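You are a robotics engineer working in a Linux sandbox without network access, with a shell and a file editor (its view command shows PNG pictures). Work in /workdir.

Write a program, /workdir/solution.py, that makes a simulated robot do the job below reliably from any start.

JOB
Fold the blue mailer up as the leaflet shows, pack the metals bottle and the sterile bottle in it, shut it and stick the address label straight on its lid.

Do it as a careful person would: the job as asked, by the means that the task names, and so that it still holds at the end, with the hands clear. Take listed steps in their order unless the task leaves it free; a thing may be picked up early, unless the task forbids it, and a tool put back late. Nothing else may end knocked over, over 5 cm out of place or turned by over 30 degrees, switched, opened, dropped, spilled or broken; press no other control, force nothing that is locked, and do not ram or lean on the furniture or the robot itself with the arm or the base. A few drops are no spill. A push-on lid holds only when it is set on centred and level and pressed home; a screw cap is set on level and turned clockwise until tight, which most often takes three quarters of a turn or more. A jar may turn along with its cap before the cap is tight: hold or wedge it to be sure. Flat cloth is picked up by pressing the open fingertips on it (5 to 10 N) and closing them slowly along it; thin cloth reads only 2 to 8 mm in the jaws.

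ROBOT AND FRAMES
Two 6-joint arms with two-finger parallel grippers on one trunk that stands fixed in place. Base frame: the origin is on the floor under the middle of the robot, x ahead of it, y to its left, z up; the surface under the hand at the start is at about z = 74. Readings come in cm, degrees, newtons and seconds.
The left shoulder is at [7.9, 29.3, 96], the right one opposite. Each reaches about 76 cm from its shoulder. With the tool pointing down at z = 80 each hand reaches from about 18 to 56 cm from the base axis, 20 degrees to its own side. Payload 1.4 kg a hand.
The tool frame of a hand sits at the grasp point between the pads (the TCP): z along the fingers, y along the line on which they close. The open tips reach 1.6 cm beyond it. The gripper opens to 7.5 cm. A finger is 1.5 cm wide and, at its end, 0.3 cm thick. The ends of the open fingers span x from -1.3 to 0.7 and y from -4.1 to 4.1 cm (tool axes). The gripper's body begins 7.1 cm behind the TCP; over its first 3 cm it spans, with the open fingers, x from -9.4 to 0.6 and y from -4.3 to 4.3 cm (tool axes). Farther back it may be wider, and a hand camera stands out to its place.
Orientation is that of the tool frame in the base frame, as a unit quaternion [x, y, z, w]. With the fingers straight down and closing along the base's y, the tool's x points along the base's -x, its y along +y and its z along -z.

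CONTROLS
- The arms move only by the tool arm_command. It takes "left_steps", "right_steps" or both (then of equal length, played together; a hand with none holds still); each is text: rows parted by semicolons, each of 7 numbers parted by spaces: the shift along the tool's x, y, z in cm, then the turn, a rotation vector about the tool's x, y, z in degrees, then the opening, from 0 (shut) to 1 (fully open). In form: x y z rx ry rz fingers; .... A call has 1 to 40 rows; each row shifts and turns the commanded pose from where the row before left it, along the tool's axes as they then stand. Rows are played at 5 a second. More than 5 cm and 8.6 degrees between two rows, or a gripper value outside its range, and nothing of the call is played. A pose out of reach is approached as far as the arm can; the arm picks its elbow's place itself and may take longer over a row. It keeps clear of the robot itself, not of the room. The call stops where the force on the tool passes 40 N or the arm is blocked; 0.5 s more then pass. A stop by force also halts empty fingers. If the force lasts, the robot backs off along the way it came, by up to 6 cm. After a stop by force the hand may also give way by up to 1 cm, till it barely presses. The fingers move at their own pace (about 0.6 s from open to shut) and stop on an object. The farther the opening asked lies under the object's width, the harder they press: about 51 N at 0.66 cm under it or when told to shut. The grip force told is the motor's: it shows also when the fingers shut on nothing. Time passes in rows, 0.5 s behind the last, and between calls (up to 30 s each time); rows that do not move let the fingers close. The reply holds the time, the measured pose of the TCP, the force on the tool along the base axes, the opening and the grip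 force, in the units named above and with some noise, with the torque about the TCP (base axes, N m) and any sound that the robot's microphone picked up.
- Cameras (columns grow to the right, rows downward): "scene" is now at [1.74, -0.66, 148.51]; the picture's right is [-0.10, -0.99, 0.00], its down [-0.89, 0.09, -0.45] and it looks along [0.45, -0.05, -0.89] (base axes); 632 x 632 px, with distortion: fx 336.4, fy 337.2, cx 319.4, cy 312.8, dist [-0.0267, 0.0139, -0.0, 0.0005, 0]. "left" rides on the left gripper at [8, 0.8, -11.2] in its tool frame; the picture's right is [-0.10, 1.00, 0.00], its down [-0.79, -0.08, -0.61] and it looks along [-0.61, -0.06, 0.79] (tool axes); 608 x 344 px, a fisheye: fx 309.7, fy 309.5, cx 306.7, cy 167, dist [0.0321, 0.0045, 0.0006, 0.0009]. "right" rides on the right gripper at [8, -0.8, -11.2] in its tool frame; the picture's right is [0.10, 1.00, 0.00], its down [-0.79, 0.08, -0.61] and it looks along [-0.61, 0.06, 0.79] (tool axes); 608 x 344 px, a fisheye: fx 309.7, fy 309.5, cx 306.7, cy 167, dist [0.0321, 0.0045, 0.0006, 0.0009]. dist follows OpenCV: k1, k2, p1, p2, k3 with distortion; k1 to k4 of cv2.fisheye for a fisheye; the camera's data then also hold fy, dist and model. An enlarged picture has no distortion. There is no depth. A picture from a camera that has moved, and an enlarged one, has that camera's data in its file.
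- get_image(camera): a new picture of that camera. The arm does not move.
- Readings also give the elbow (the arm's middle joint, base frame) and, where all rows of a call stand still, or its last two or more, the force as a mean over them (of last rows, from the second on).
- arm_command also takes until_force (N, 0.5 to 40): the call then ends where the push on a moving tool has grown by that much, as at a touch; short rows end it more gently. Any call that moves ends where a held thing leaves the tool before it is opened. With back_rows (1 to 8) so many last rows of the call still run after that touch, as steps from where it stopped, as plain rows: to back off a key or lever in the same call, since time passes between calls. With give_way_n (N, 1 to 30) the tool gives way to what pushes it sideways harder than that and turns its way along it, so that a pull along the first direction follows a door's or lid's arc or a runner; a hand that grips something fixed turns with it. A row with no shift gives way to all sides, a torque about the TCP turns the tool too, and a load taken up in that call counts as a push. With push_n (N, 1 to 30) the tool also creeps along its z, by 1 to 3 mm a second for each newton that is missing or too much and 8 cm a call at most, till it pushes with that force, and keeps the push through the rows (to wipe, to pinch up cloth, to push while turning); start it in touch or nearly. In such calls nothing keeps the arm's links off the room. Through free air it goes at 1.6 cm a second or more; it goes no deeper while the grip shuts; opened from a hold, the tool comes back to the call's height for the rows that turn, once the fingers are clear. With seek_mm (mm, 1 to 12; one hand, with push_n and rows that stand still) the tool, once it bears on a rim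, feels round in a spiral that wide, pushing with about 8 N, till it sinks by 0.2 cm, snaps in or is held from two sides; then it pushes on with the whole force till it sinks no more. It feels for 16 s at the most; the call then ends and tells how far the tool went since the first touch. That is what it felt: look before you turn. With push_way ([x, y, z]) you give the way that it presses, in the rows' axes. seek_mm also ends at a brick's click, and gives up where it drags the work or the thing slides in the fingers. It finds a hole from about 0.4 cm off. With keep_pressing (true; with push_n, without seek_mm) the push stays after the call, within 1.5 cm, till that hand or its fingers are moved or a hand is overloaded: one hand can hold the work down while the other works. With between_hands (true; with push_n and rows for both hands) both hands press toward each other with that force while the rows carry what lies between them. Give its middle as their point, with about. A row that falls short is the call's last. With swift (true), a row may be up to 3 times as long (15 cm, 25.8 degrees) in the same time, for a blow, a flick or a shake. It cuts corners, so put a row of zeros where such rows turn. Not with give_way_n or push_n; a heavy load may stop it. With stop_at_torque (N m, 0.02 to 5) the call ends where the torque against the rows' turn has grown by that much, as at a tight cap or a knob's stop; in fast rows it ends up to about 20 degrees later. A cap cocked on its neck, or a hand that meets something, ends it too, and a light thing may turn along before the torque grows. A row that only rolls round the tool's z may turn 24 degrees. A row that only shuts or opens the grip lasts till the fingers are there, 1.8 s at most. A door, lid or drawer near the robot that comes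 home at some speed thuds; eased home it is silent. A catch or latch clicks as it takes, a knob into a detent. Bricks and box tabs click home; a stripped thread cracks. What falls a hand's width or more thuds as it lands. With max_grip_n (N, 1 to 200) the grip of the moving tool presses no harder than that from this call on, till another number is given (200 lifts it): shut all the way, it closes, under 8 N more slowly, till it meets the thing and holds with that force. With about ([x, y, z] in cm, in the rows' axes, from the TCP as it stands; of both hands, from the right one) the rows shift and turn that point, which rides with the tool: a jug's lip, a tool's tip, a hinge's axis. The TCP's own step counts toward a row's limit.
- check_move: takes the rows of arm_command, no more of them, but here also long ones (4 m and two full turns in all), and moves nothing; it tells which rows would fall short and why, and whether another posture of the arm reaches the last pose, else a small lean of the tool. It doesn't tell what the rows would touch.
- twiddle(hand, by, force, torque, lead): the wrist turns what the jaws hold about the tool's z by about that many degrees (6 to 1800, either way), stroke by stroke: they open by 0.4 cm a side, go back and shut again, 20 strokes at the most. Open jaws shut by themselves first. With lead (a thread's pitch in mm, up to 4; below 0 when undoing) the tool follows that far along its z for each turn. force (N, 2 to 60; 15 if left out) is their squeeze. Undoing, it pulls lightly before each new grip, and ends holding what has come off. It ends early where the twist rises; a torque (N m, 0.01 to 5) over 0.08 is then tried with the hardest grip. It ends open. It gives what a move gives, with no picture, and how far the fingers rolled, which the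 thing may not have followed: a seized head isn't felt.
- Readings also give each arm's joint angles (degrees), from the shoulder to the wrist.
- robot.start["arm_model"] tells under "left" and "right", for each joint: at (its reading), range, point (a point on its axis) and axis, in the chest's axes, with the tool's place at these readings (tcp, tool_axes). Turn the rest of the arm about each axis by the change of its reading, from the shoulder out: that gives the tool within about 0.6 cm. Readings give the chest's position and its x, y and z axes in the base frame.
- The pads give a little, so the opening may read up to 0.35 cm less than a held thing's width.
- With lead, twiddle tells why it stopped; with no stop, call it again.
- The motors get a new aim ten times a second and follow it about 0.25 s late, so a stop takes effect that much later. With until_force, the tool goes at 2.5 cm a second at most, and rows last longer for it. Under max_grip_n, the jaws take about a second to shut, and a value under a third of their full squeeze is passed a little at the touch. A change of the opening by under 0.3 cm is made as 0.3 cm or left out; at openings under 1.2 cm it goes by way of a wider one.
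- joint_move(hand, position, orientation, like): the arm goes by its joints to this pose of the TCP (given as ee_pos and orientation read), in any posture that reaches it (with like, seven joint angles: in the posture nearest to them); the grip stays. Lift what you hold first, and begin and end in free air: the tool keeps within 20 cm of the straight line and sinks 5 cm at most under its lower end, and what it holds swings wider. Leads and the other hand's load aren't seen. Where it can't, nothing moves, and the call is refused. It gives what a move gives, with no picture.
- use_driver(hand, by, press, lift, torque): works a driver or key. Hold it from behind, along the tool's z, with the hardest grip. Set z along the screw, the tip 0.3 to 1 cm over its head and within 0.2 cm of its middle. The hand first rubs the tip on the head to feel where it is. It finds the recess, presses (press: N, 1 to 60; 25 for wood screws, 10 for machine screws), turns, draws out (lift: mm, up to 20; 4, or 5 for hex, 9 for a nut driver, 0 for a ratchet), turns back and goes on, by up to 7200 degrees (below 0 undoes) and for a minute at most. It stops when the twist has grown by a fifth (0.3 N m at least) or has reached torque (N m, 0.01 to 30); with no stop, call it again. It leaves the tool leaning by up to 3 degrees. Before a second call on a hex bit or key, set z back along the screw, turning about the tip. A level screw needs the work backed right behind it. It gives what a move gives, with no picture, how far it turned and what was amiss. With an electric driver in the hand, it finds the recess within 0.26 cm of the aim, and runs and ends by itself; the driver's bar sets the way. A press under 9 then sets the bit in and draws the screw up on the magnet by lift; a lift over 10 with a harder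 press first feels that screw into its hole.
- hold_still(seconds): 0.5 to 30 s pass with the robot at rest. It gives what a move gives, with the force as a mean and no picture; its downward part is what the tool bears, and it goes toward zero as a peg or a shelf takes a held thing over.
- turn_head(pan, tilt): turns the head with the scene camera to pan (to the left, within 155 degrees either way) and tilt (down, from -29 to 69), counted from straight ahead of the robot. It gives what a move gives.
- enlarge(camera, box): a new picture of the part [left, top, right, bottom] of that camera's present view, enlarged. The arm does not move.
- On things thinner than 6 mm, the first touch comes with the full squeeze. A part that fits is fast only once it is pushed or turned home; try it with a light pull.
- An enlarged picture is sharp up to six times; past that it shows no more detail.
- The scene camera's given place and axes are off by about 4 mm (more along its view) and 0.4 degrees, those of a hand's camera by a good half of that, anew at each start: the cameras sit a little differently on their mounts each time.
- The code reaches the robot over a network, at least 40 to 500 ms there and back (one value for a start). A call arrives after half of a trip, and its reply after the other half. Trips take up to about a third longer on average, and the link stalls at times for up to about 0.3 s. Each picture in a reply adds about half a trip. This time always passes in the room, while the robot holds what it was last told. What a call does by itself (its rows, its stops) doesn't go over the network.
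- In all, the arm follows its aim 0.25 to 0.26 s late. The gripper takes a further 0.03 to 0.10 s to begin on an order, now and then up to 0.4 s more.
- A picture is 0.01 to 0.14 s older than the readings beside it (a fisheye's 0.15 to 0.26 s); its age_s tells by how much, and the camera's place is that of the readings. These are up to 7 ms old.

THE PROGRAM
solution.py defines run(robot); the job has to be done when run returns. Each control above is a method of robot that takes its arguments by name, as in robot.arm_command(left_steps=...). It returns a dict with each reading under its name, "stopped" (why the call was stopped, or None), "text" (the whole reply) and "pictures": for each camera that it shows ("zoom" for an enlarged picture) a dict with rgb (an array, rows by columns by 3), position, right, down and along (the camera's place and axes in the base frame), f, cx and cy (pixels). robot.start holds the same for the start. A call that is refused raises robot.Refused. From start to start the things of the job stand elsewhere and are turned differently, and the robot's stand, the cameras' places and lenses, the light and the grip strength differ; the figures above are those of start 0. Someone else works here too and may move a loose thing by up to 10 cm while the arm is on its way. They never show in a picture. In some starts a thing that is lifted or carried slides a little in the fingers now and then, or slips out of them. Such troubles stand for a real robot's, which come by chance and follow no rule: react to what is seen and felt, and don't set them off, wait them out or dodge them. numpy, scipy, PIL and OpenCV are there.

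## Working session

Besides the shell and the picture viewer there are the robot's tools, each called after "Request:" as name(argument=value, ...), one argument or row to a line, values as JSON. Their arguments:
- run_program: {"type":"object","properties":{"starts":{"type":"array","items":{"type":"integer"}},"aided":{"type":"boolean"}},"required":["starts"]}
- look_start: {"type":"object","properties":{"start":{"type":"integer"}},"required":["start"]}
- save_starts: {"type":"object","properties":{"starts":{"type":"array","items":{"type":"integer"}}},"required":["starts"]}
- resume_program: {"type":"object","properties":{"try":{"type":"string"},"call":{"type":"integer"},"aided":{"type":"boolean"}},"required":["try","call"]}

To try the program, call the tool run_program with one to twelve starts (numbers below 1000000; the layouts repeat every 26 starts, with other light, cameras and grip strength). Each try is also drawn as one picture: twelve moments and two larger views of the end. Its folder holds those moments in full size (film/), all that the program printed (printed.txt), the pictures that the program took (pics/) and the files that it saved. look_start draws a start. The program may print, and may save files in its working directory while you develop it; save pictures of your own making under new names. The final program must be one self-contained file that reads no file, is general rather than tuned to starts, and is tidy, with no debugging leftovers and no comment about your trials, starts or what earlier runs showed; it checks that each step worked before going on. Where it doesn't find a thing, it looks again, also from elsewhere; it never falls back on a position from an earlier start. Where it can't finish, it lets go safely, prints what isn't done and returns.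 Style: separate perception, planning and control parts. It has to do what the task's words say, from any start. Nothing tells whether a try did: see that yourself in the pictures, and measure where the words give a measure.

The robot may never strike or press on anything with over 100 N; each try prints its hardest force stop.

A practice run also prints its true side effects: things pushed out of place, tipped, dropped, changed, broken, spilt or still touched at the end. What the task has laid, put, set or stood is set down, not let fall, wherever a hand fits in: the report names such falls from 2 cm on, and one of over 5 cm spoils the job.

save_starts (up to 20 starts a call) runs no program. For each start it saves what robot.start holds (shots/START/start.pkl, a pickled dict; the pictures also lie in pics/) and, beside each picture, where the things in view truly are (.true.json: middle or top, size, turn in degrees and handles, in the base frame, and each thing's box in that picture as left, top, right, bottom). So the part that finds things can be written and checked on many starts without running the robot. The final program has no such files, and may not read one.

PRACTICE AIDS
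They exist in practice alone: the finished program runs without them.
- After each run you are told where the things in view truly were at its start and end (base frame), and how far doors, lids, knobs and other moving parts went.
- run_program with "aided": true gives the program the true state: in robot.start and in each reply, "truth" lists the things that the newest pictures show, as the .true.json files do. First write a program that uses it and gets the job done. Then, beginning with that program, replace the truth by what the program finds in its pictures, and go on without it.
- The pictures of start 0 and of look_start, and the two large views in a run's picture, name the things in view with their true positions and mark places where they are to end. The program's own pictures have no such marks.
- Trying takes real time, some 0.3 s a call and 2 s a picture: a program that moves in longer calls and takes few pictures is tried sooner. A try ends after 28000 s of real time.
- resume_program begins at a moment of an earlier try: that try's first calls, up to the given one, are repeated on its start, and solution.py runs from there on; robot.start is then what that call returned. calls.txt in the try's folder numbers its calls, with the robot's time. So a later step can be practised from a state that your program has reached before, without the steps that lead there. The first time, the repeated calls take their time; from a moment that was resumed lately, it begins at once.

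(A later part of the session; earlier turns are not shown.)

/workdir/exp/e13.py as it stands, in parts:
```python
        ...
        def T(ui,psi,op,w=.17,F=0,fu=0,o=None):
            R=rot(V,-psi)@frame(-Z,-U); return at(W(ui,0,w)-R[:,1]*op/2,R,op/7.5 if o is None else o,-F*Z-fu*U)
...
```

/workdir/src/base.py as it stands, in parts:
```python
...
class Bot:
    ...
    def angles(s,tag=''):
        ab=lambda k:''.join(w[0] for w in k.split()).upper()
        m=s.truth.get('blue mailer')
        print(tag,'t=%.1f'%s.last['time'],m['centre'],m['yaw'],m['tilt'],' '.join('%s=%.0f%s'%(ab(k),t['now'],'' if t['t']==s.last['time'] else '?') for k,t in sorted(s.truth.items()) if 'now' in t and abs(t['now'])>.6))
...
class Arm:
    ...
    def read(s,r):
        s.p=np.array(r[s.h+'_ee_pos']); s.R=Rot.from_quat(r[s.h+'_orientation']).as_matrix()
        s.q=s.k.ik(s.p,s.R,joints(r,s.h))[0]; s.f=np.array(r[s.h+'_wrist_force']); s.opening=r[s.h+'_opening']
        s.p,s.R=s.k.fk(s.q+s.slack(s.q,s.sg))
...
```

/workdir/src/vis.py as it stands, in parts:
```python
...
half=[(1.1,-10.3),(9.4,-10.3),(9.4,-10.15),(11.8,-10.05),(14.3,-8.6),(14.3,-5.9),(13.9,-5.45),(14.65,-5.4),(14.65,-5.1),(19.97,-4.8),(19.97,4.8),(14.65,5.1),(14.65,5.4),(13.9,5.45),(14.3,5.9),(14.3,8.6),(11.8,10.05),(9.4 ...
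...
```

View /workdir/v/s.png

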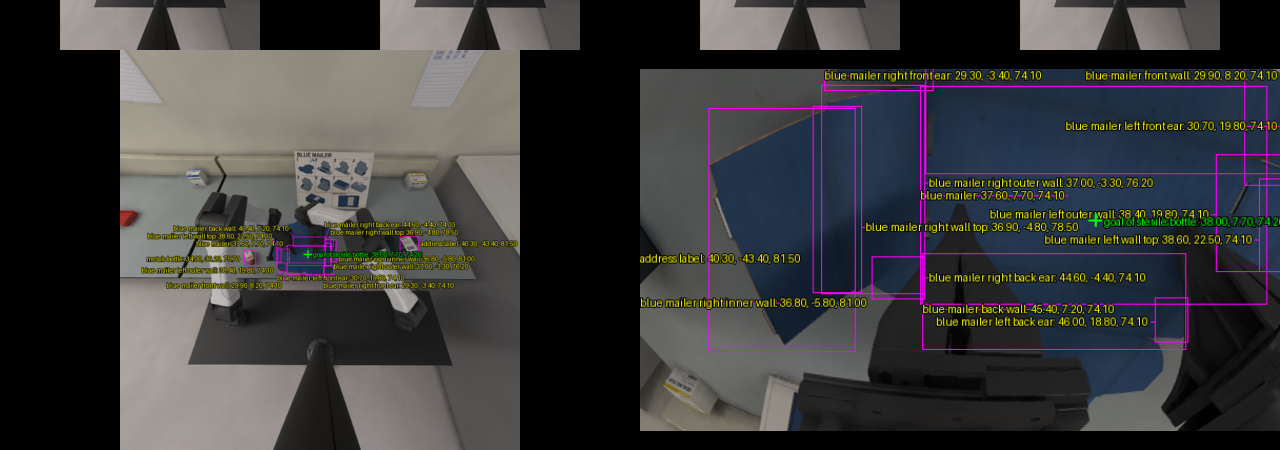

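```bash
mkdir -p /workdir/p && cd /workdir && cat > p/10_geometry.py <<'E'
"""Folds a roll-end mailer, packs two bottles in it, shuts it and labels it.

The file has five parts: geometry and models, perception, planning, control, and the job itself.
Lengths are in cm, angles in degrees and forces in N. Places on the mailer are (u, v, w): u runs along the
base to its right end, v from the front wall to the lid, and w upward.
"""
import itertools

import cv2
import numpy as np
from scipy.ndimage import distance_transform_edt, map_coordinates
from scipy.optimize import least_squares
from scipy.spatial.transform import Rotation

# ======================================================================================================
# Geometry and models
# ======================================================================================================

X, Y, Z = np.eye(3)
TABLE = 74.0
HANDS = ('left', 'right')
SIDE = {'left': -1, 'right': 1}
OTHER = {'left': 'right', 'right': 'left'}
TIP = 1.6
JAW = 7.5


def unit(v):
    v = np.asarray(v, float)
    return v / np.linalg.norm(v)


def sin(degrees):
    return np.sin(np.radians(degrees))


def cos(degrees):
    return np.cos(np.radians(degrees))


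def wrap(degrees, period=360.0):
    return (degrees + period / 2) % period - period / 2


def rot(axis, degrees):
    x, y, z = unit(axis)
    k = np.array([[0, -z, y], [z, 0, -x], [-y, x, 0]])
    return np.eye(3) + sin(degrees) * k + (1 - cos(degrees)) * k @ k


def turn_of(rotvec):
    return Rotation.from_rotvec(np.radians(rotvec)).as_matrix()


def rotvec_of(matrix):
    return np.degrees(Rotation.from_matrix(matrix).as_rotvec())


def angle_about(axis, a, b):
    """The signed angle that turns a to b, seen along the axis."""
    return np.degrees(np.arctan2(axis @ np.cross(a, b), a @ b - (a @ axis) * (b @ axis)))


def attitude(hand, inward=0.0, forward=0.0, roll=0.0):
    """Tool axes in (u, v, w), mirrored for the two hands.

    With all angles zero the fingers point down, the jaws close along u and the camera faces the robot. Roll
    turns the camera to the hand's outer side; then the fingers swing toward the middle and toward the lid.
    """
    side = SIDE[hand]
    down = np.column_stack([-Y, -X, -Z])
    return rot(X, forward) @ rot(Y, side * inward) @ rot(Z, side * roll) @ down


def _mirrored(half):
    return half + [(-u, v) for u, v in half[::-1]]


def _panel_table():
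    """Name -> (parent, a point of the crease, the flat direction away from the crease, outline)."""
    notch = [(-1.1, -10.3), (-.75, -9.5), (0, -9.2), (.75, -9.5), (1.1, -10.3)]
    tuck = [(8.35, 20.64), (8.35, 22.9), (8.15, 23.8), (7.7, 24.5), (7.0, 24.95), (6.1, 25.1)]
    table = {
        'base': (None, (0, 0), (0, 0), _mirrored([(9.58, -5.3), (9.58, 5.3)])),
        'front': ('base', (0, -5.3), (0, -1), notch + _mirrored([(9.4, -10.3), (9.4, -5.3)])),
        'back': ('base', (0, 5.3), (0, 1), _mirrored([(9.4, 5.3), (9.4, 10.3)])),
        'lid': ('back', (0, 10.3), (0, 1), _mirrored([(8.78, 10.3), (8.78, 20.64)])),
        'tuck': ('lid', (0, 20.64), (0, 1), _mirrored(tuck)),
    }
    ear = [(9.35, 5.45), (13.9, 5.45), (14.3, 5.9), (14.3, 8.6), (11.8, 10.05), (9.35, 10.15)]
    wing = [(8.76, 10.4), (10, 10.85), (11.5, 12.4), (12.95, 14.9), (12.95, 18.7), (8.76, 20.2)]
    for hand, s in SIDE.items():
        parts = {
            'front ear': ('front', 9.35, [(u, -v) for u, v in ear]),
            'back ear': ('back', 9.35, ear),
            'outer': ('base', 9.58, [(9.58, -5.4), (14.58, -5.4), (14.58, 5.4), (9.58, 5.4)]),
            'top': (hand + ' outer', 14.58, [(14.58, -5.1), (15.06, -5.1), (15.06, 5.1), (14.58, 5.1)]),
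            'inner': (hand + ' top', 15.06, [(15.06, -5.1), (19.97, -4.8), (19.97, 4.8), (15.06, 5.1)]),
            'wing': ('lid', 8.76, wing),
        }
        for name, (parent, crease, outline) in parts.items():
            table[hand + ' ' + name] = (parent, (s * crease, 0), (s, 0), [(s * u, v) for u, v in outline])
    return table


PANELS = _panel_table()
CARD = 0.16


class Mailer:
    """The place and heading of the mailer's base, and the angle of each crease (0 is flat)."""

    def __init__(self, x, y, yaw, angles=None):
        self.origin = np.array([x, y, TABLE])
        self.yaw = yaw
        self.axes = rot(Z, yaw)
        self.angles = dict.fromkeys(PANELS, 0.0) | (angles or {})

    def folded(self, angles):
        return Mailer(*self.origin[:2], self.yaw, self.angles | angles)

    def moved(self, x, y, yaw):
        return Mailer(x, y, yaw, self.angles)

    def world(self, place):
        return self.origin + np.asarray(place, float) @ self.axes.T

    def local(self, point):
        return (np.asarray(point, float) - self.origin) @ self.axes

    def frame(self, name):
        """Rotation and shift that take flat (u, v, 0) points of a panel's middle plane to folded (u, v, w)."""
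        parent, crease, away, _ = PANELS[name]
        if parent is None:
            return np.eye(3), Z * CARD / 2
        turn, shift = self.frame(parent)
        fold = rot((away[1], -away[0], 0), self.angles[name])
        pivot = np.array([*crease, 0.0])
        return turn @ fold, shift + turn @ (pivot - fold @ pivot)

    def on(self, name, u, v, inside=0.0):
        """Where the flat point (u, v) of a panel is, as (u, v, w); inside shifts it along the inner normal."""
        turn, shift = self.frame(name)
        return turn @ np.array([u, v, inside]) + shift

    def normal(self, name):
        return self.frame(name)[0][:, 2]

    def outline(self, name):
        turn, shift = self.frame(name)
        return self.world(np.array(PANELS[name][3]) @ turn[:, :2].T + shift)


class Chain:
    """Kinematics of one arm, from the arm model that the robot gives."""

    USED = [0, 1, 3, 4, 5, 6]

    def __init__(self, start, hand):
        model = start['arm_model'][hand]
        chest, origin = np.array(start['chest axes']).T, np.array(start['chest position'])
        self.q0 = np.array(model['at'])[self.USED]
        self.limits = np.array(model['range'])[self.USED]
        self.points = np.array(model['point'])[self.USED] @ chest.T + origin
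        self.axes = np.array([unit(chest @ axis) for axis in np.array(model['axis'])[self.USED]])
        self.p0 = chest @ np.array(model['tcp']) + origin
        self.r0 = Rotation.from_matrix(chest @ np.array(model['tool_axes']).T).as_matrix()
        self.skew = np.array([np.cross(np.eye(3), axis) for axis in self.axes])
        self.skew2 = self.skew @ self.skew
        wrist = self.points[5] + self.axes[5] * ((self.points[4] - self.points[5]) @ self.axes[5])
        self.wrist = self.r0.T @ (wrist - self.p0)

    def links(self, q):
        """The TCP, the tool's axes, and a point and the axis of each joint."""
        a = np.radians(q - self.q0)[:, None, None]
        turns = np.eye(3) + np.sin(a) * self.skew + (1 - np.cos(a)) * self.skew2
        r, t, points, axes = np.eye(3), np.zeros(3), np.empty((6, 3)), np.empty((6, 3))
        for i in range(6):
            points[i], axes[i] = r @ self.points[i] + t, r @ self.axes[i]
            r = r @ turns[i]
            t = points[i] - r @ self.points[i]
        return r @ self.p0 + t, r @ self.r0, points, axes

    def pose(self, q):
        return self.links(q)[:2]

    def jacobian(self, q):
        p, r, points, axes = self.links(q)
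        return p, r, np.vstack([np.cross(axes, p - points).T, axes.T])

    def closed_form(self, p, r):
        """Elbow-up joint angles for a pose, and how many degrees they keep from the nearest limit."""
        pts, ax = self.points, self.axes
        wrist0 = self.p0 + self.r0 @ self.wrist
        wrist = p + r @ self.wrist
        d = np.zeros(6)
        d[0] = angle_about(ax[0], wrist0 - pts[0], wrist - pts[0])
        back = rot(ax[0], -d[0])
        wrist, r = pts[0] + back @ (wrist - pts[0]), back @ r
        link0, link = wrist0 - pts[3], unit(r[:, 2] - ax[1] * (r[:, 2] @ ax[1]))
        pitch = angle_about(ax[1], link0, link)
        reach = wrist - link * np.linalg.norm(link0) - pts[1]
        upper, fore = pts[2] - pts[1], pts[3] - pts[2]
        a, b = np.linalg.norm(upper), np.linalg.norm(fore)
        bend = (reach @ reach - a * a - b * b) / (2 * a * b)
        bend0 = angle_about(ax[1], upper, fore)
        elbow = np.copysign(np.degrees(np.arccos(np.clip(bend, -1, 1))), bend0) - bend0
        d[1] = angle_about(ax[1], upper + rot(ax[1], elbow) @ fore, reach)
        d[2] = elbow * np.sign(ax[2] @ ax[1])
        d[3] = wrap(pitch - d[1] - elbow) * np.sign(ax[3] @ ax[1])
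        r = rot(ax[1], -pitch) @ r
        d[4] = angle_about(ax[4], self.r0[:, 2], r[:, 2])
        d[5] = angle_about(ax[5], self.r0[:, 0], rot(ax[4], -d[4]) @ r[:, 0])
        middle = self.limits.mean(1)
        q = middle + wrap(self.q0 + d - middle)
        spare = np.minimum(q - self.limits[:, 0], self.limits[:, 1] - q).min()
        return q, min(spare, (0.95 - bend) * 100)

    def solve(self, p, r, q):
        """Joint angles near q for a pose, and the distance that is left."""
        weight = np.array([1, 1, 1, 15, 15, 15.0])
        for _ in range(30):
            at, axes, jac = self.jacobian(q)
            error = np.r_[p - at, np.radians(rotvec_of(r @ axes.T))] * weight
            if np.abs(error).max() < 2e-3:
                break
            jac = jac * weight[:, None]
            step = np.degrees(np.linalg.solve(jac.T @ jac + 0.05 * np.eye(6), jac.T @ error))
            q = np.clip(q + step * min(1, 25 / np.abs(step).max()), *self.limits.T)
        return q, np.linalg.norm(error)
E
cat > chk.py <<'E'
exec(open('p/10_geometry.py').read())
import pickle
np.set_printoptions(precision=1,suppress=True,linewidth=170)
ST=pickle.load(open('shots/20/start.pkl','rb')); CH={h:Chain(ST,h) for h in HANDS}
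def grid(poly,step=.55):
    p=np.array(poly,'f'); lo,hi=p.min(0),p.max(0); G=[(u,v) for u in np.arange(lo[0]+.2,hi[0],step*1.5) for v in np.arange(lo[1]+.2,hi[1],step*1.5) if cv2.pointPolygonTest(p,(float(u),float(v)),False)>0]
    for a,b in zip(p,np.roll(p,-1,0)):
        k=int(np.linalg.norm(b-a)/.35)+1; G+=[a+(b-a)*i/k for i in range(k)]
    return np.array(G)
GR={k:grid(v[3]) for k,v in PANELS.items()}
def cloud(m):
    P=[];L=[]
    for k in PANELS:
        t,s=m.frame(k); P.append(GR[k]@t[:,:2].T+s); L+=[k]*len(GR[k])
    return np.vstack(P),np.array(L)
def seg(P,a,b,r):
    a=np.array(a,float);b=np.array(b,float); t=np.clip((P-a)@(b-a)/((b-a)@(b-a)),0,1); return np.linalg.norm(P-a-t[:,None]*(b-a),axis=1)-r
def sdf(P,tip,R,g,h):
    Q=(P-tip)@R; x,y,d=Q[:,0],np.abs(Q[:,1]),-Q[:,2]; t=np.maximum(.22+.177*d,.75+.387*(d-3))
    f=np.max([x-.6,(-.6-.93*d-x)*.73,-9.4-x,g/2-y,(y-g/2-t)*.95,-d,d-8.7],0)
    b=np.max([x-.6,-9.4-x,y-4.5,8.7-d,d-12],0)
    s=SIDE[h]
    return np.array([f,b,seg(Q,(-4.4,0,-14),(-4.4,0,-19),3.6),np.minimum(np.linalg.norm(Q-[8,-.8*s,-12.8],axis=1)-2.1,seg(Q,(-1,0,-16),(8,-.8*s,-12.8),.8))])
PIECE=['finger','body','motor','cam','arm']
def hpts(g,h):
    P=[(x,s*(g/2+t),-d) for d in (0,1.5,3,5,7,8.7) for x in np.linspace(.6,max(-9.4,-.6-.93*d),2+int(d/2)) for s in(-1,1) for t in (0,max(.22+.177*d,.75+.387*(d-3)))]
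    P+=[(x,y,-d) for d in(8.7,12) for x in(-9.4,-6,-3,.6) for y in(-4.5,0,4.5)]
    P+=[(-4.4+3.6*cos(a),3.6*sin(a),-d) for a in range(0,360,45) for d in(14,17,20)]
    P+=[np.array([8,-.8*SIDE[h],-12.8])+2.1*np.array(v) for v in list(np.eye(3))+list(-np.eye(3))+[np.array(v)/3**.5 for v in itertools.product((-1,1),repeat=3)]]
    return np.array(P,float)
SPOTS=[(37.5,-2),(43,-2),(37.5,8),(43,8)]
def reach(h,tip,R,spots=SPOTS):
    mg=99; pl=99
    for x,y in spots:
        m=Mailer(x,y,-90); Rw=m.axes@R; t=m.world(tip); q,s=CH[h].closed_form(t-1.6*Rw[:,2],Rw); mg=min(mg,s)
        if x<40:
            P=hpts(0,h)@Rw.T+t; pl=min(pl,np.max([P[:,0]-17,np.abs(P[:,2]-88)-2.5],0).min())
    return mg,pl
def clear(h,tip,R,g,P,L,C=None,other=None):
    S=sdf(P,tip,R,g,h); need=1.2 if C is None else np.minimum(1.2,.12*np.linalg.norm(P-C,axis=1)+1e-3)
    sc=S/need
    if C is not None: sc[:,np.linalg.norm(P-C,axis=1)<1.2]=9
    i,j=np.unravel_index(sc.argmin(),sc.shape); res=[(sc[i,j],PIECE[i]+'/'+L[j])]
    H=hpts(g,h); Hw=H@R.T+tip; far=H[:,2]<-1; res.append(((Hw[far,2]/np.minimum(1.5,-.15*H[far,2])).min(),'table'))
    if other: res.append((sdf(Hw,*other).min()/2,'other'))
    return min(res)
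def touch(C,n,R): return C-n*(.6*abs(n@R[:,0])+.22*abs(n@R[:,1])+.08)
def search(h,C,n,m,other=None,top=4,spots=SPOTS,near=None):
    P,L=cloud(m); k=np.linalg.norm(P-C,axis=1)<22; P,L=P[k],L[k]; out=[]
    for i in range(0,81,10):
      for f in range(-50,61,10):
        for r in range(-120,151,15):
            R=attitude(h,i,f,r); tip=touch(C,n,R)
            if CH[h].closed_form(Mailer(43,8*SIDE[h]*(h=='right')-2*(h=='left'),-90).world(tip-1.6*R[:,2]),rot(Z,-90)@R)[1]<4: continue
            c=clear(h,tip,R,0,P,L,C,other)
            if c[0]<-.5: continue
            mg,pl=reach(h,tip,R,spots); out.append((min(c[0],mg/8,pl/1.5,1.3)-(0 if near is None else .004*np.linalg.norm(rotvec_of(R.T@attitude(h,*near)))),(i,f,r),c,mg,pl))
    out.sort(key=lambda o:-o[0]); return out[:top]
def line(h,C,n,m,att,other=None,spots=SPOTS):
    P,L=cloud(m); R=attitude(h,*att); tip=touch(C,n,R); c=clear(h,tip,R,0,P,L,C,other); mg,pl=reach(h,tip,R,spots)
    return '%s %.1f %s j%.0f p%.0f'%(tuple(int(a) for a in att),c[0],c[1],mg,pl)
E
cat > t7.py <<'E'
exec(open('chk.py').read())
rng=np.random.default_rng(0)
for h in HANDS:
    c=CH[h]; e=0
    for i in range(200):
        q=c.limits[:,0]+(c.limits[:,1]-c.limits[:,0])*rng.uniform(.2,.8,6); q[1]=rng.uniform(0,70); q[2]=rng.uniform(30,110); q[3]=rng.uniform(-40,80); p,r=c.pose(q)
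        d=np.abs(c.closed_form(p,r)[0]-q).max(); e=max(e,d if d<30 else 0)
    print(h,e)
F=lambda r:' | '.join('%s %.1f %s j%.0f p%.0f'%(o[1],o[2][0],o[2][1],o[3],o[4]) for o in r)
base={'front':90,'back':90,'lid':0,'right inner':20,'left inner':20,'right wing':25}
pin=(np.array([-5,-1,.16]),attitude('left',30,0,90),5,'left')
for ear,sv in(('right back ear',1),('right front ear',-1)):
    for a in(0,45,90,135,170):
        m=Mailer(40,0,-90,base|{ear:a}); C=m.on(ear,13.2,sv*6.7); n=m.normal(ear)
        print(ear,a,F(search('right',C,n,m,pin,3,near=(45,10,0))))
E
time python3 t7.py
```

```text
left 0.10643825875180823
right 0.10263483597902479
right back ear 0 (50, -10, 0) 1.2 finger/right back ear j18 p18 | (40, -10, 0) 1.2 finger/right back ear j14 p18 | (50, -10, 15) 1.0 finger/right back ear j19 p18
right back ear 45 (40, 10, 0) 1.3 body/right wing j49 p12 | (50, 10, 0) 2.1 finger/right back ear j38 p12 | (40, 0, 0) 1.4 body/right wing j48 p13
right back ear 90 (30, 40, -45) 1.5 finger/right front ear j26 p6 | (30, 30, -60) 1.4 body/right wing j32 p9 | (40, 40, -30) 1.2 body/right inner j30 p7
right back ear 135 (10, 50, 0) 0.9 finger/right back ear j30 p7 | (40, 50, -45) 0.7 body/right wing j21 p7 | (30, 40, 45) 0.8 body/lid j30 p10
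right back ear 170 (0, 50, -15) 0.6 body/right wing j40 p8 | (0, 50, 0) 0.6 body/right wing j42 p8 | (20, 30, 90) 0.6 body/right wing j45 p12
right front ear 0 (30, 30, 75) 1.5 finger/right front ear j12 p3 | (20, 30, 75) 1.3 finger/right front ear j16 p3 | (20, 20, 90) 1.3 finger/right front ear j22 p5
right front ear 45 (50, 30, -30) 1.5 finger/right front ear j30 p4 | (50, 40, -30) 1.4 table j23 p5 | (40, 40, -15) 1.5 finger/right front ear j19 p5
right front ear 90 (40, 30, -30) 1.6 body/right inner j30 p5 | (40, 40, -30) 1.3 body/right inner j23 p4 | (40, 20, -30) 1.3 body/right wing j38 p6
right front ear 135 (40, 30, -45) 1.1 body/right inner j28 p5 | (50, 40, -30) 1.0 finger/right front ear j25 p5 | (50, 30, -30) 0.8 body/right wing j31 p5
right front ear 170 (30, -10, -75) 0.5 finger/right front ear j5 p13 | (20, -10, -75) 0.4 body/right wing j5 p13 | (30, -20, 105) 0.4 body/right wing j41 p14
real	0m23.013s
user	0m22.858s
sys	0m0.134s
```

```bash
cd /workdir && ls . p exp src && cat p/10_geometry.py
```

```text
.:
__pycache__
b.sh
cal.txt
calres.pkl
chk.py
exp
geo.py
lay.py
mont.py
p
pics
rect.py
runs
sheet.py
shots
solution.py
src
start0
t1.py
t2.py
t3.py
t4.py
t5.py
t6.py
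t7.py
v

exp:
e1.py
e10.py
e11.py
e12.py
e13.py
e2.py
e3.py
e4.py
e5.py
e6.py
e7.py
e8.py
e9.py

p:
10_geometry.py

src:
base.py
vis.py
"""Folds a roll-end mailer, packs two bottles in it, shuts it and labels it.

The file has five parts: geometry and models, perception, planning, control, and the job itself.
Lengths are in cm, angles in degrees and forces in N. Places on the mailer are (u, v, w): u runs along the
base to its right end, v from the front wall to the lid, and w upward.
"""
import itertools

import cv2
import numpy as np
from scipy.ndimage import distance_transform_edt, map_coordinates
from scipy.optimize import least_squares
from scipy.spatial.transform import Rotation

# ======================================================================================================
# Geometry and models
# ======================================================================================================

X, Y, Z = np.eye(3)
TABLE = 74.0
HANDS = ('left', 'right')
SIDE = {'left': -1, 'right': 1}
OTHER = {'left': 'right', 'right': 'left'}
TIP = 1.6
JAW = 7.5


def unit(v):
    v = np.asarray(v, float)
    return v / np.linalg.norm(v)


def sin(degrees):
    return np.sin(np.radians(degrees))


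def cos(degrees):
    return np.cos(np.radians(degrees))


def wrap(degrees, period=360.0):
    return (degrees + period / 2) % period - period / 2


def rot(axis, degrees):
    x, y, z = unit(axis)
    k = np.array([[0, -z, y], [z, 0, -x], [-y, x, 0]])
    return np.eye(3) + sin(degrees) * k + (1 - cos(degrees)) * k @ k


def turn_of(rotvec):
    return Rotation.from_rotvec(np.radians(rotvec)).as_matrix()


def rotvec_of(matrix):
    return np.degrees(Rotation.from_matrix(matrix).as_rotvec())


def angle_about(axis, a, b):
    """The signed angle that turns a to b, seen along the axis."""
    return np.degrees(np.arctan2(axis @ np.cross(a, b), a @ b - (a @ axis) * (b @ axis)))


def attitude(hand, inward=0.0, forward=0.0, roll=0.0):
    """Tool axes in (u, v, w), mirrored for the two hands.

    With all angles zero the fingers point down, the jaws close along u and the camera faces the robot. Roll
    turns the camera to the hand's outer side; then the fingers swing toward the middle and toward the lid.
    """
    side = SIDE[hand]
    down = np.column_stack([-Y, -X, -Z])
    return rot(X, forward) @ rot(Y, side * inward) @ rot(Z, side * roll) @ down


def _mirrored(half):
    return half + [(-u, v) for u, v in half[::-1]]


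def _panel_table():
    """Name -> (parent, a point of the crease, the flat direction away from the crease, outline)."""
    notch = [(-1.1, -10.3), (-.75, -9.5), (0, -9.2), (.75, -9.5), (1.1, -10.3)]
    tuck = [(8.35, 20.64), (8.35, 22.9), (8.15, 23.8), (7.7, 24.5), (7.0, 24.95), (6.1, 25.1)]
    table = {
        'base': (None, (0, 0), (0, 0), _mirrored([(9.58, -5.3), (9.58, 5.3)])),
        'front': ('base', (0, -5.3), (0, -1), notch + _mirrored([(9.4, -10.3), (9.4, -5.3)])),
        'back': ('base', (0, 5.3), (0, 1), _mirrored([(9.4, 5.3), (9.4, 10.3)])),
        'lid': ('back', (0, 10.3), (0, 1), _mirrored([(8.78, 10.3), (8.78, 20.64)])),
        'tuck': ('lid', (0, 20.64), (0, 1), _mirrored(tuck)),
    }
    ear = [(9.35, 5.45), (13.9, 5.45), (14.3, 5.9), (14.3, 8.6), (11.8, 10.05), (9.35, 10.15)]
    wing = [(8.76, 10.4), (10, 10.85), (11.5, 12.4), (12.95, 14.9), (12.95, 18.7), (8.76, 20.2)]
    for hand, s in SIDE.items():
        parts = {
            'front ear': ('front', 9.35, [(u, -v) for u, v in ear]),
            'back ear': ('back', 9.35, ear),
            'outer': ('base', 9.58, [(9.58, -5.4), (14.58, -5.4), (14.58, 5.4), (9.58, 5.4)]),
            'top': (hand + ' outer', 14.58, [(14.58, -5.1), (15.06, -5.1), (15.06, 5.1), (14.58, 5.1)]),
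            'inner': (hand + ' top', 15.06, [(15.06, -5.1), (19.97, -4.8), (19.97, 4.8), (15.06, 5.1)]),
            'wing': ('lid', 8.76, wing),
        }
        for name, (parent, crease, outline) in parts.items():
            table[hand + ' ' + name] = (parent, (s * crease, 0), (s, 0), [(s * u, v) for u, v in outline])
    return table


PANELS = _panel_table()
CARD = 0.16


class Mailer:
    """The place and heading of the mailer's base, and the angle of each crease (0 is flat)."""

    def __init__(self, x, y, yaw, angles=None):
        self.origin = np.array([x, y, TABLE])
        self.yaw = yaw
        self.axes = rot(Z, yaw)
        self.angles = dict.fromkeys(PANELS, 0.0) | (angles or {})

    def folded(self, angles):
        return Mailer(*self.origin[:2], self.yaw, self.angles | angles)

    def moved(self, x, y, yaw):
        return Mailer(x, y, yaw, self.angles)

    def world(self, place):
        return self.origin + np.asarray(place, float) @ self.axes.T

    def local(self, point):
        return (np.asarray(point, float) - self.origin) @ self.axes

    def frame(self, name):
        """Rotation and shift that take flat (u, v, 0) points of a panel's middle plane to folded (u, v, w)."""
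        parent, crease, away, _ = PANELS[name]
        if parent is None:
            return np.eye(3), Z * CARD / 2
        turn, shift = self.frame(parent)
        fold = rot((away[1], -away[0], 0), self.angles[name])
        pivot = np.array([*crease, 0.0])
        return turn @ fold, shift + turn @ (pivot - fold @ pivot)

    def on(self, name, u, v, inside=0.0):
        """Where the flat point (u, v) of a panel is, as (u, v, w); inside shifts it along the inner normal."""
        turn, shift = self.frame(name)
        return turn @ np.array([u, v, inside]) + shift

    def normal(self, name):
        return self.frame(name)[0][:, 2]

    def outline(self, name):
        turn, shift = self.frame(name)
        return self.world(np.array(PANELS[name][3]) @ turn[:, :2].T + shift)


class Chain:
    """Kinematics of one arm, from the arm model that the robot gives."""

    USED = [0, 1, 3, 4, 5, 6]

    def __init__(self, start, hand):
        model = start['arm_model'][hand]
        chest, origin = np.array(start['chest axes']).T, np.array(start['chest position'])
        self.q0 = np.array(model['at'])[self.USED]
        self.limits = np.array(model['range'])[self.USED]
        self.points = np.array(model['point'])[self.USED] @ chest.T + origin
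        self.axes = np.array([unit(chest @ axis) for axis in np.array(model['axis'])[self.USED]])
        self.p0 = chest @ np.array(model['tcp']) + origin
        self.r0 = Rotation.from_matrix(chest @ np.array(model['tool_axes']).T).as_matrix()
        self.skew = np.array([np.cross(np.eye(3), axis) for axis in self.axes])
        self.skew2 = self.skew @ self.skew
        wrist = self.points[5] + self.axes[5] * ((self.points[4] - self.points[5]) @ self.axes[5])
        self.wrist = self.r0.T @ (wrist - self.p0)

    def links(self, q):
        """The TCP, the tool's axes, and a point and the axis of each joint."""
        a = np.radians(q - self.q0)[:, None, None]
        turns = np.eye(3) + np.sin(a) * self.skew + (1 - np.cos(a)) * self.skew2
        r, t, points, axes = np.eye(3), np.zeros(3), np.empty((6, 3)), np.empty((6, 3))
        for i in range(6):
            points[i], axes[i] = r @ self.points[i] + t, r @ self.axes[i]
            r = r @ turns[i]
            t = points[i] - r @ self.points[i]
        return r @ self.p0 + t, r @ self.r0, points, axes

    def pose(self, q):
        return self.links(q)[:2]

    def jacobian(self, q):
        p, r, points, axes = self.links(q)
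        return p, r, np.vstack([np.cross(axes, p - points).T, axes.T])

    def closed_form(self, p, r):
        """Elbow-up joint angles for a pose, and how many degrees they keep from the nearest limit."""
        pts, ax = self.points, self.axes
        wrist0 = self.p0 + self.r0 @ self.wrist
        wrist = p + r @ self.wrist
        d = np.zeros(6)
        d[0] = angle_about(ax[0], wrist0 - pts[0], wrist - pts[0])
        back = rot(ax[0], -d[0])
        wrist, r = pts[0] + back @ (wrist - pts[0]), back @ r
        link0, link = wrist0 - pts[3], unit(r[:, 2] - ax[1] * (r[:, 2] @ ax[1]))
        pitch = angle_about(ax[1], link0, link)
        reach = wrist - link * np.linalg.norm(link0) - pts[1]
        upper, fore = pts[2] - pts[1], pts[3] - pts[2]
        a, b = np.linalg.norm(upper), np.linalg.norm(fore)
        bend = (reach @ reach - a * a - b * b) / (2 * a * b)
        bend0 = angle_about(ax[1], upper, fore)
        elbow = np.copysign(np.degrees(np.arccos(np.clip(bend, -1, 1))), bend0) - bend0
        d[1] = angle_about(ax[1], upper + rot(ax[1], elbow) @ fore, reach)
        d[2] = elbow * np.sign(ax[2] @ ax[1])
        d[3] = wrap(pitch - d[1] - elbow) * np.sign(ax[3] @ ax[1])
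        r = rot(ax[1], -pitch) @ r
        d[4] = angle_about(ax[4], self.r0[:, 2], r[:, 2])
        d[5] = angle_about(ax[5], self.r0[:, 0], rot(ax[4], -d[4]) @ r[:, 0])
        middle = self.limits.mean(1)
        q = middle + wrap(self.q0 + d - middle)
        spare = np.minimum(q - self.limits[:, 0], self.limits[:, 1] - q).min()
        return q, min(spare, (0.95 - bend) * 100)

    def solve(self, p, r, q):
        """Joint angles near q for a pose, and the distance that is left."""
        weight = np.array([1, 1, 1, 15, 15, 15.0])
        for _ in range(30):
            at, axes, jac = self.jacobian(q)
            error = np.r_[p - at, np.radians(rotvec_of(r @ axes.T))] * weight
            if np.abs(error).max() < 2e-3:
                break
            jac = jac * weight[:, None]
            step = np.degrees(np.linalg.solve(jac.T @ jac + 0.05 * np.eye(6), jac.T @ error))
            q = np.clip(q + step * min(1, 25 / np.abs(step).max()), *self.limits.T)
        return q, np.linalg.norm(error)
```

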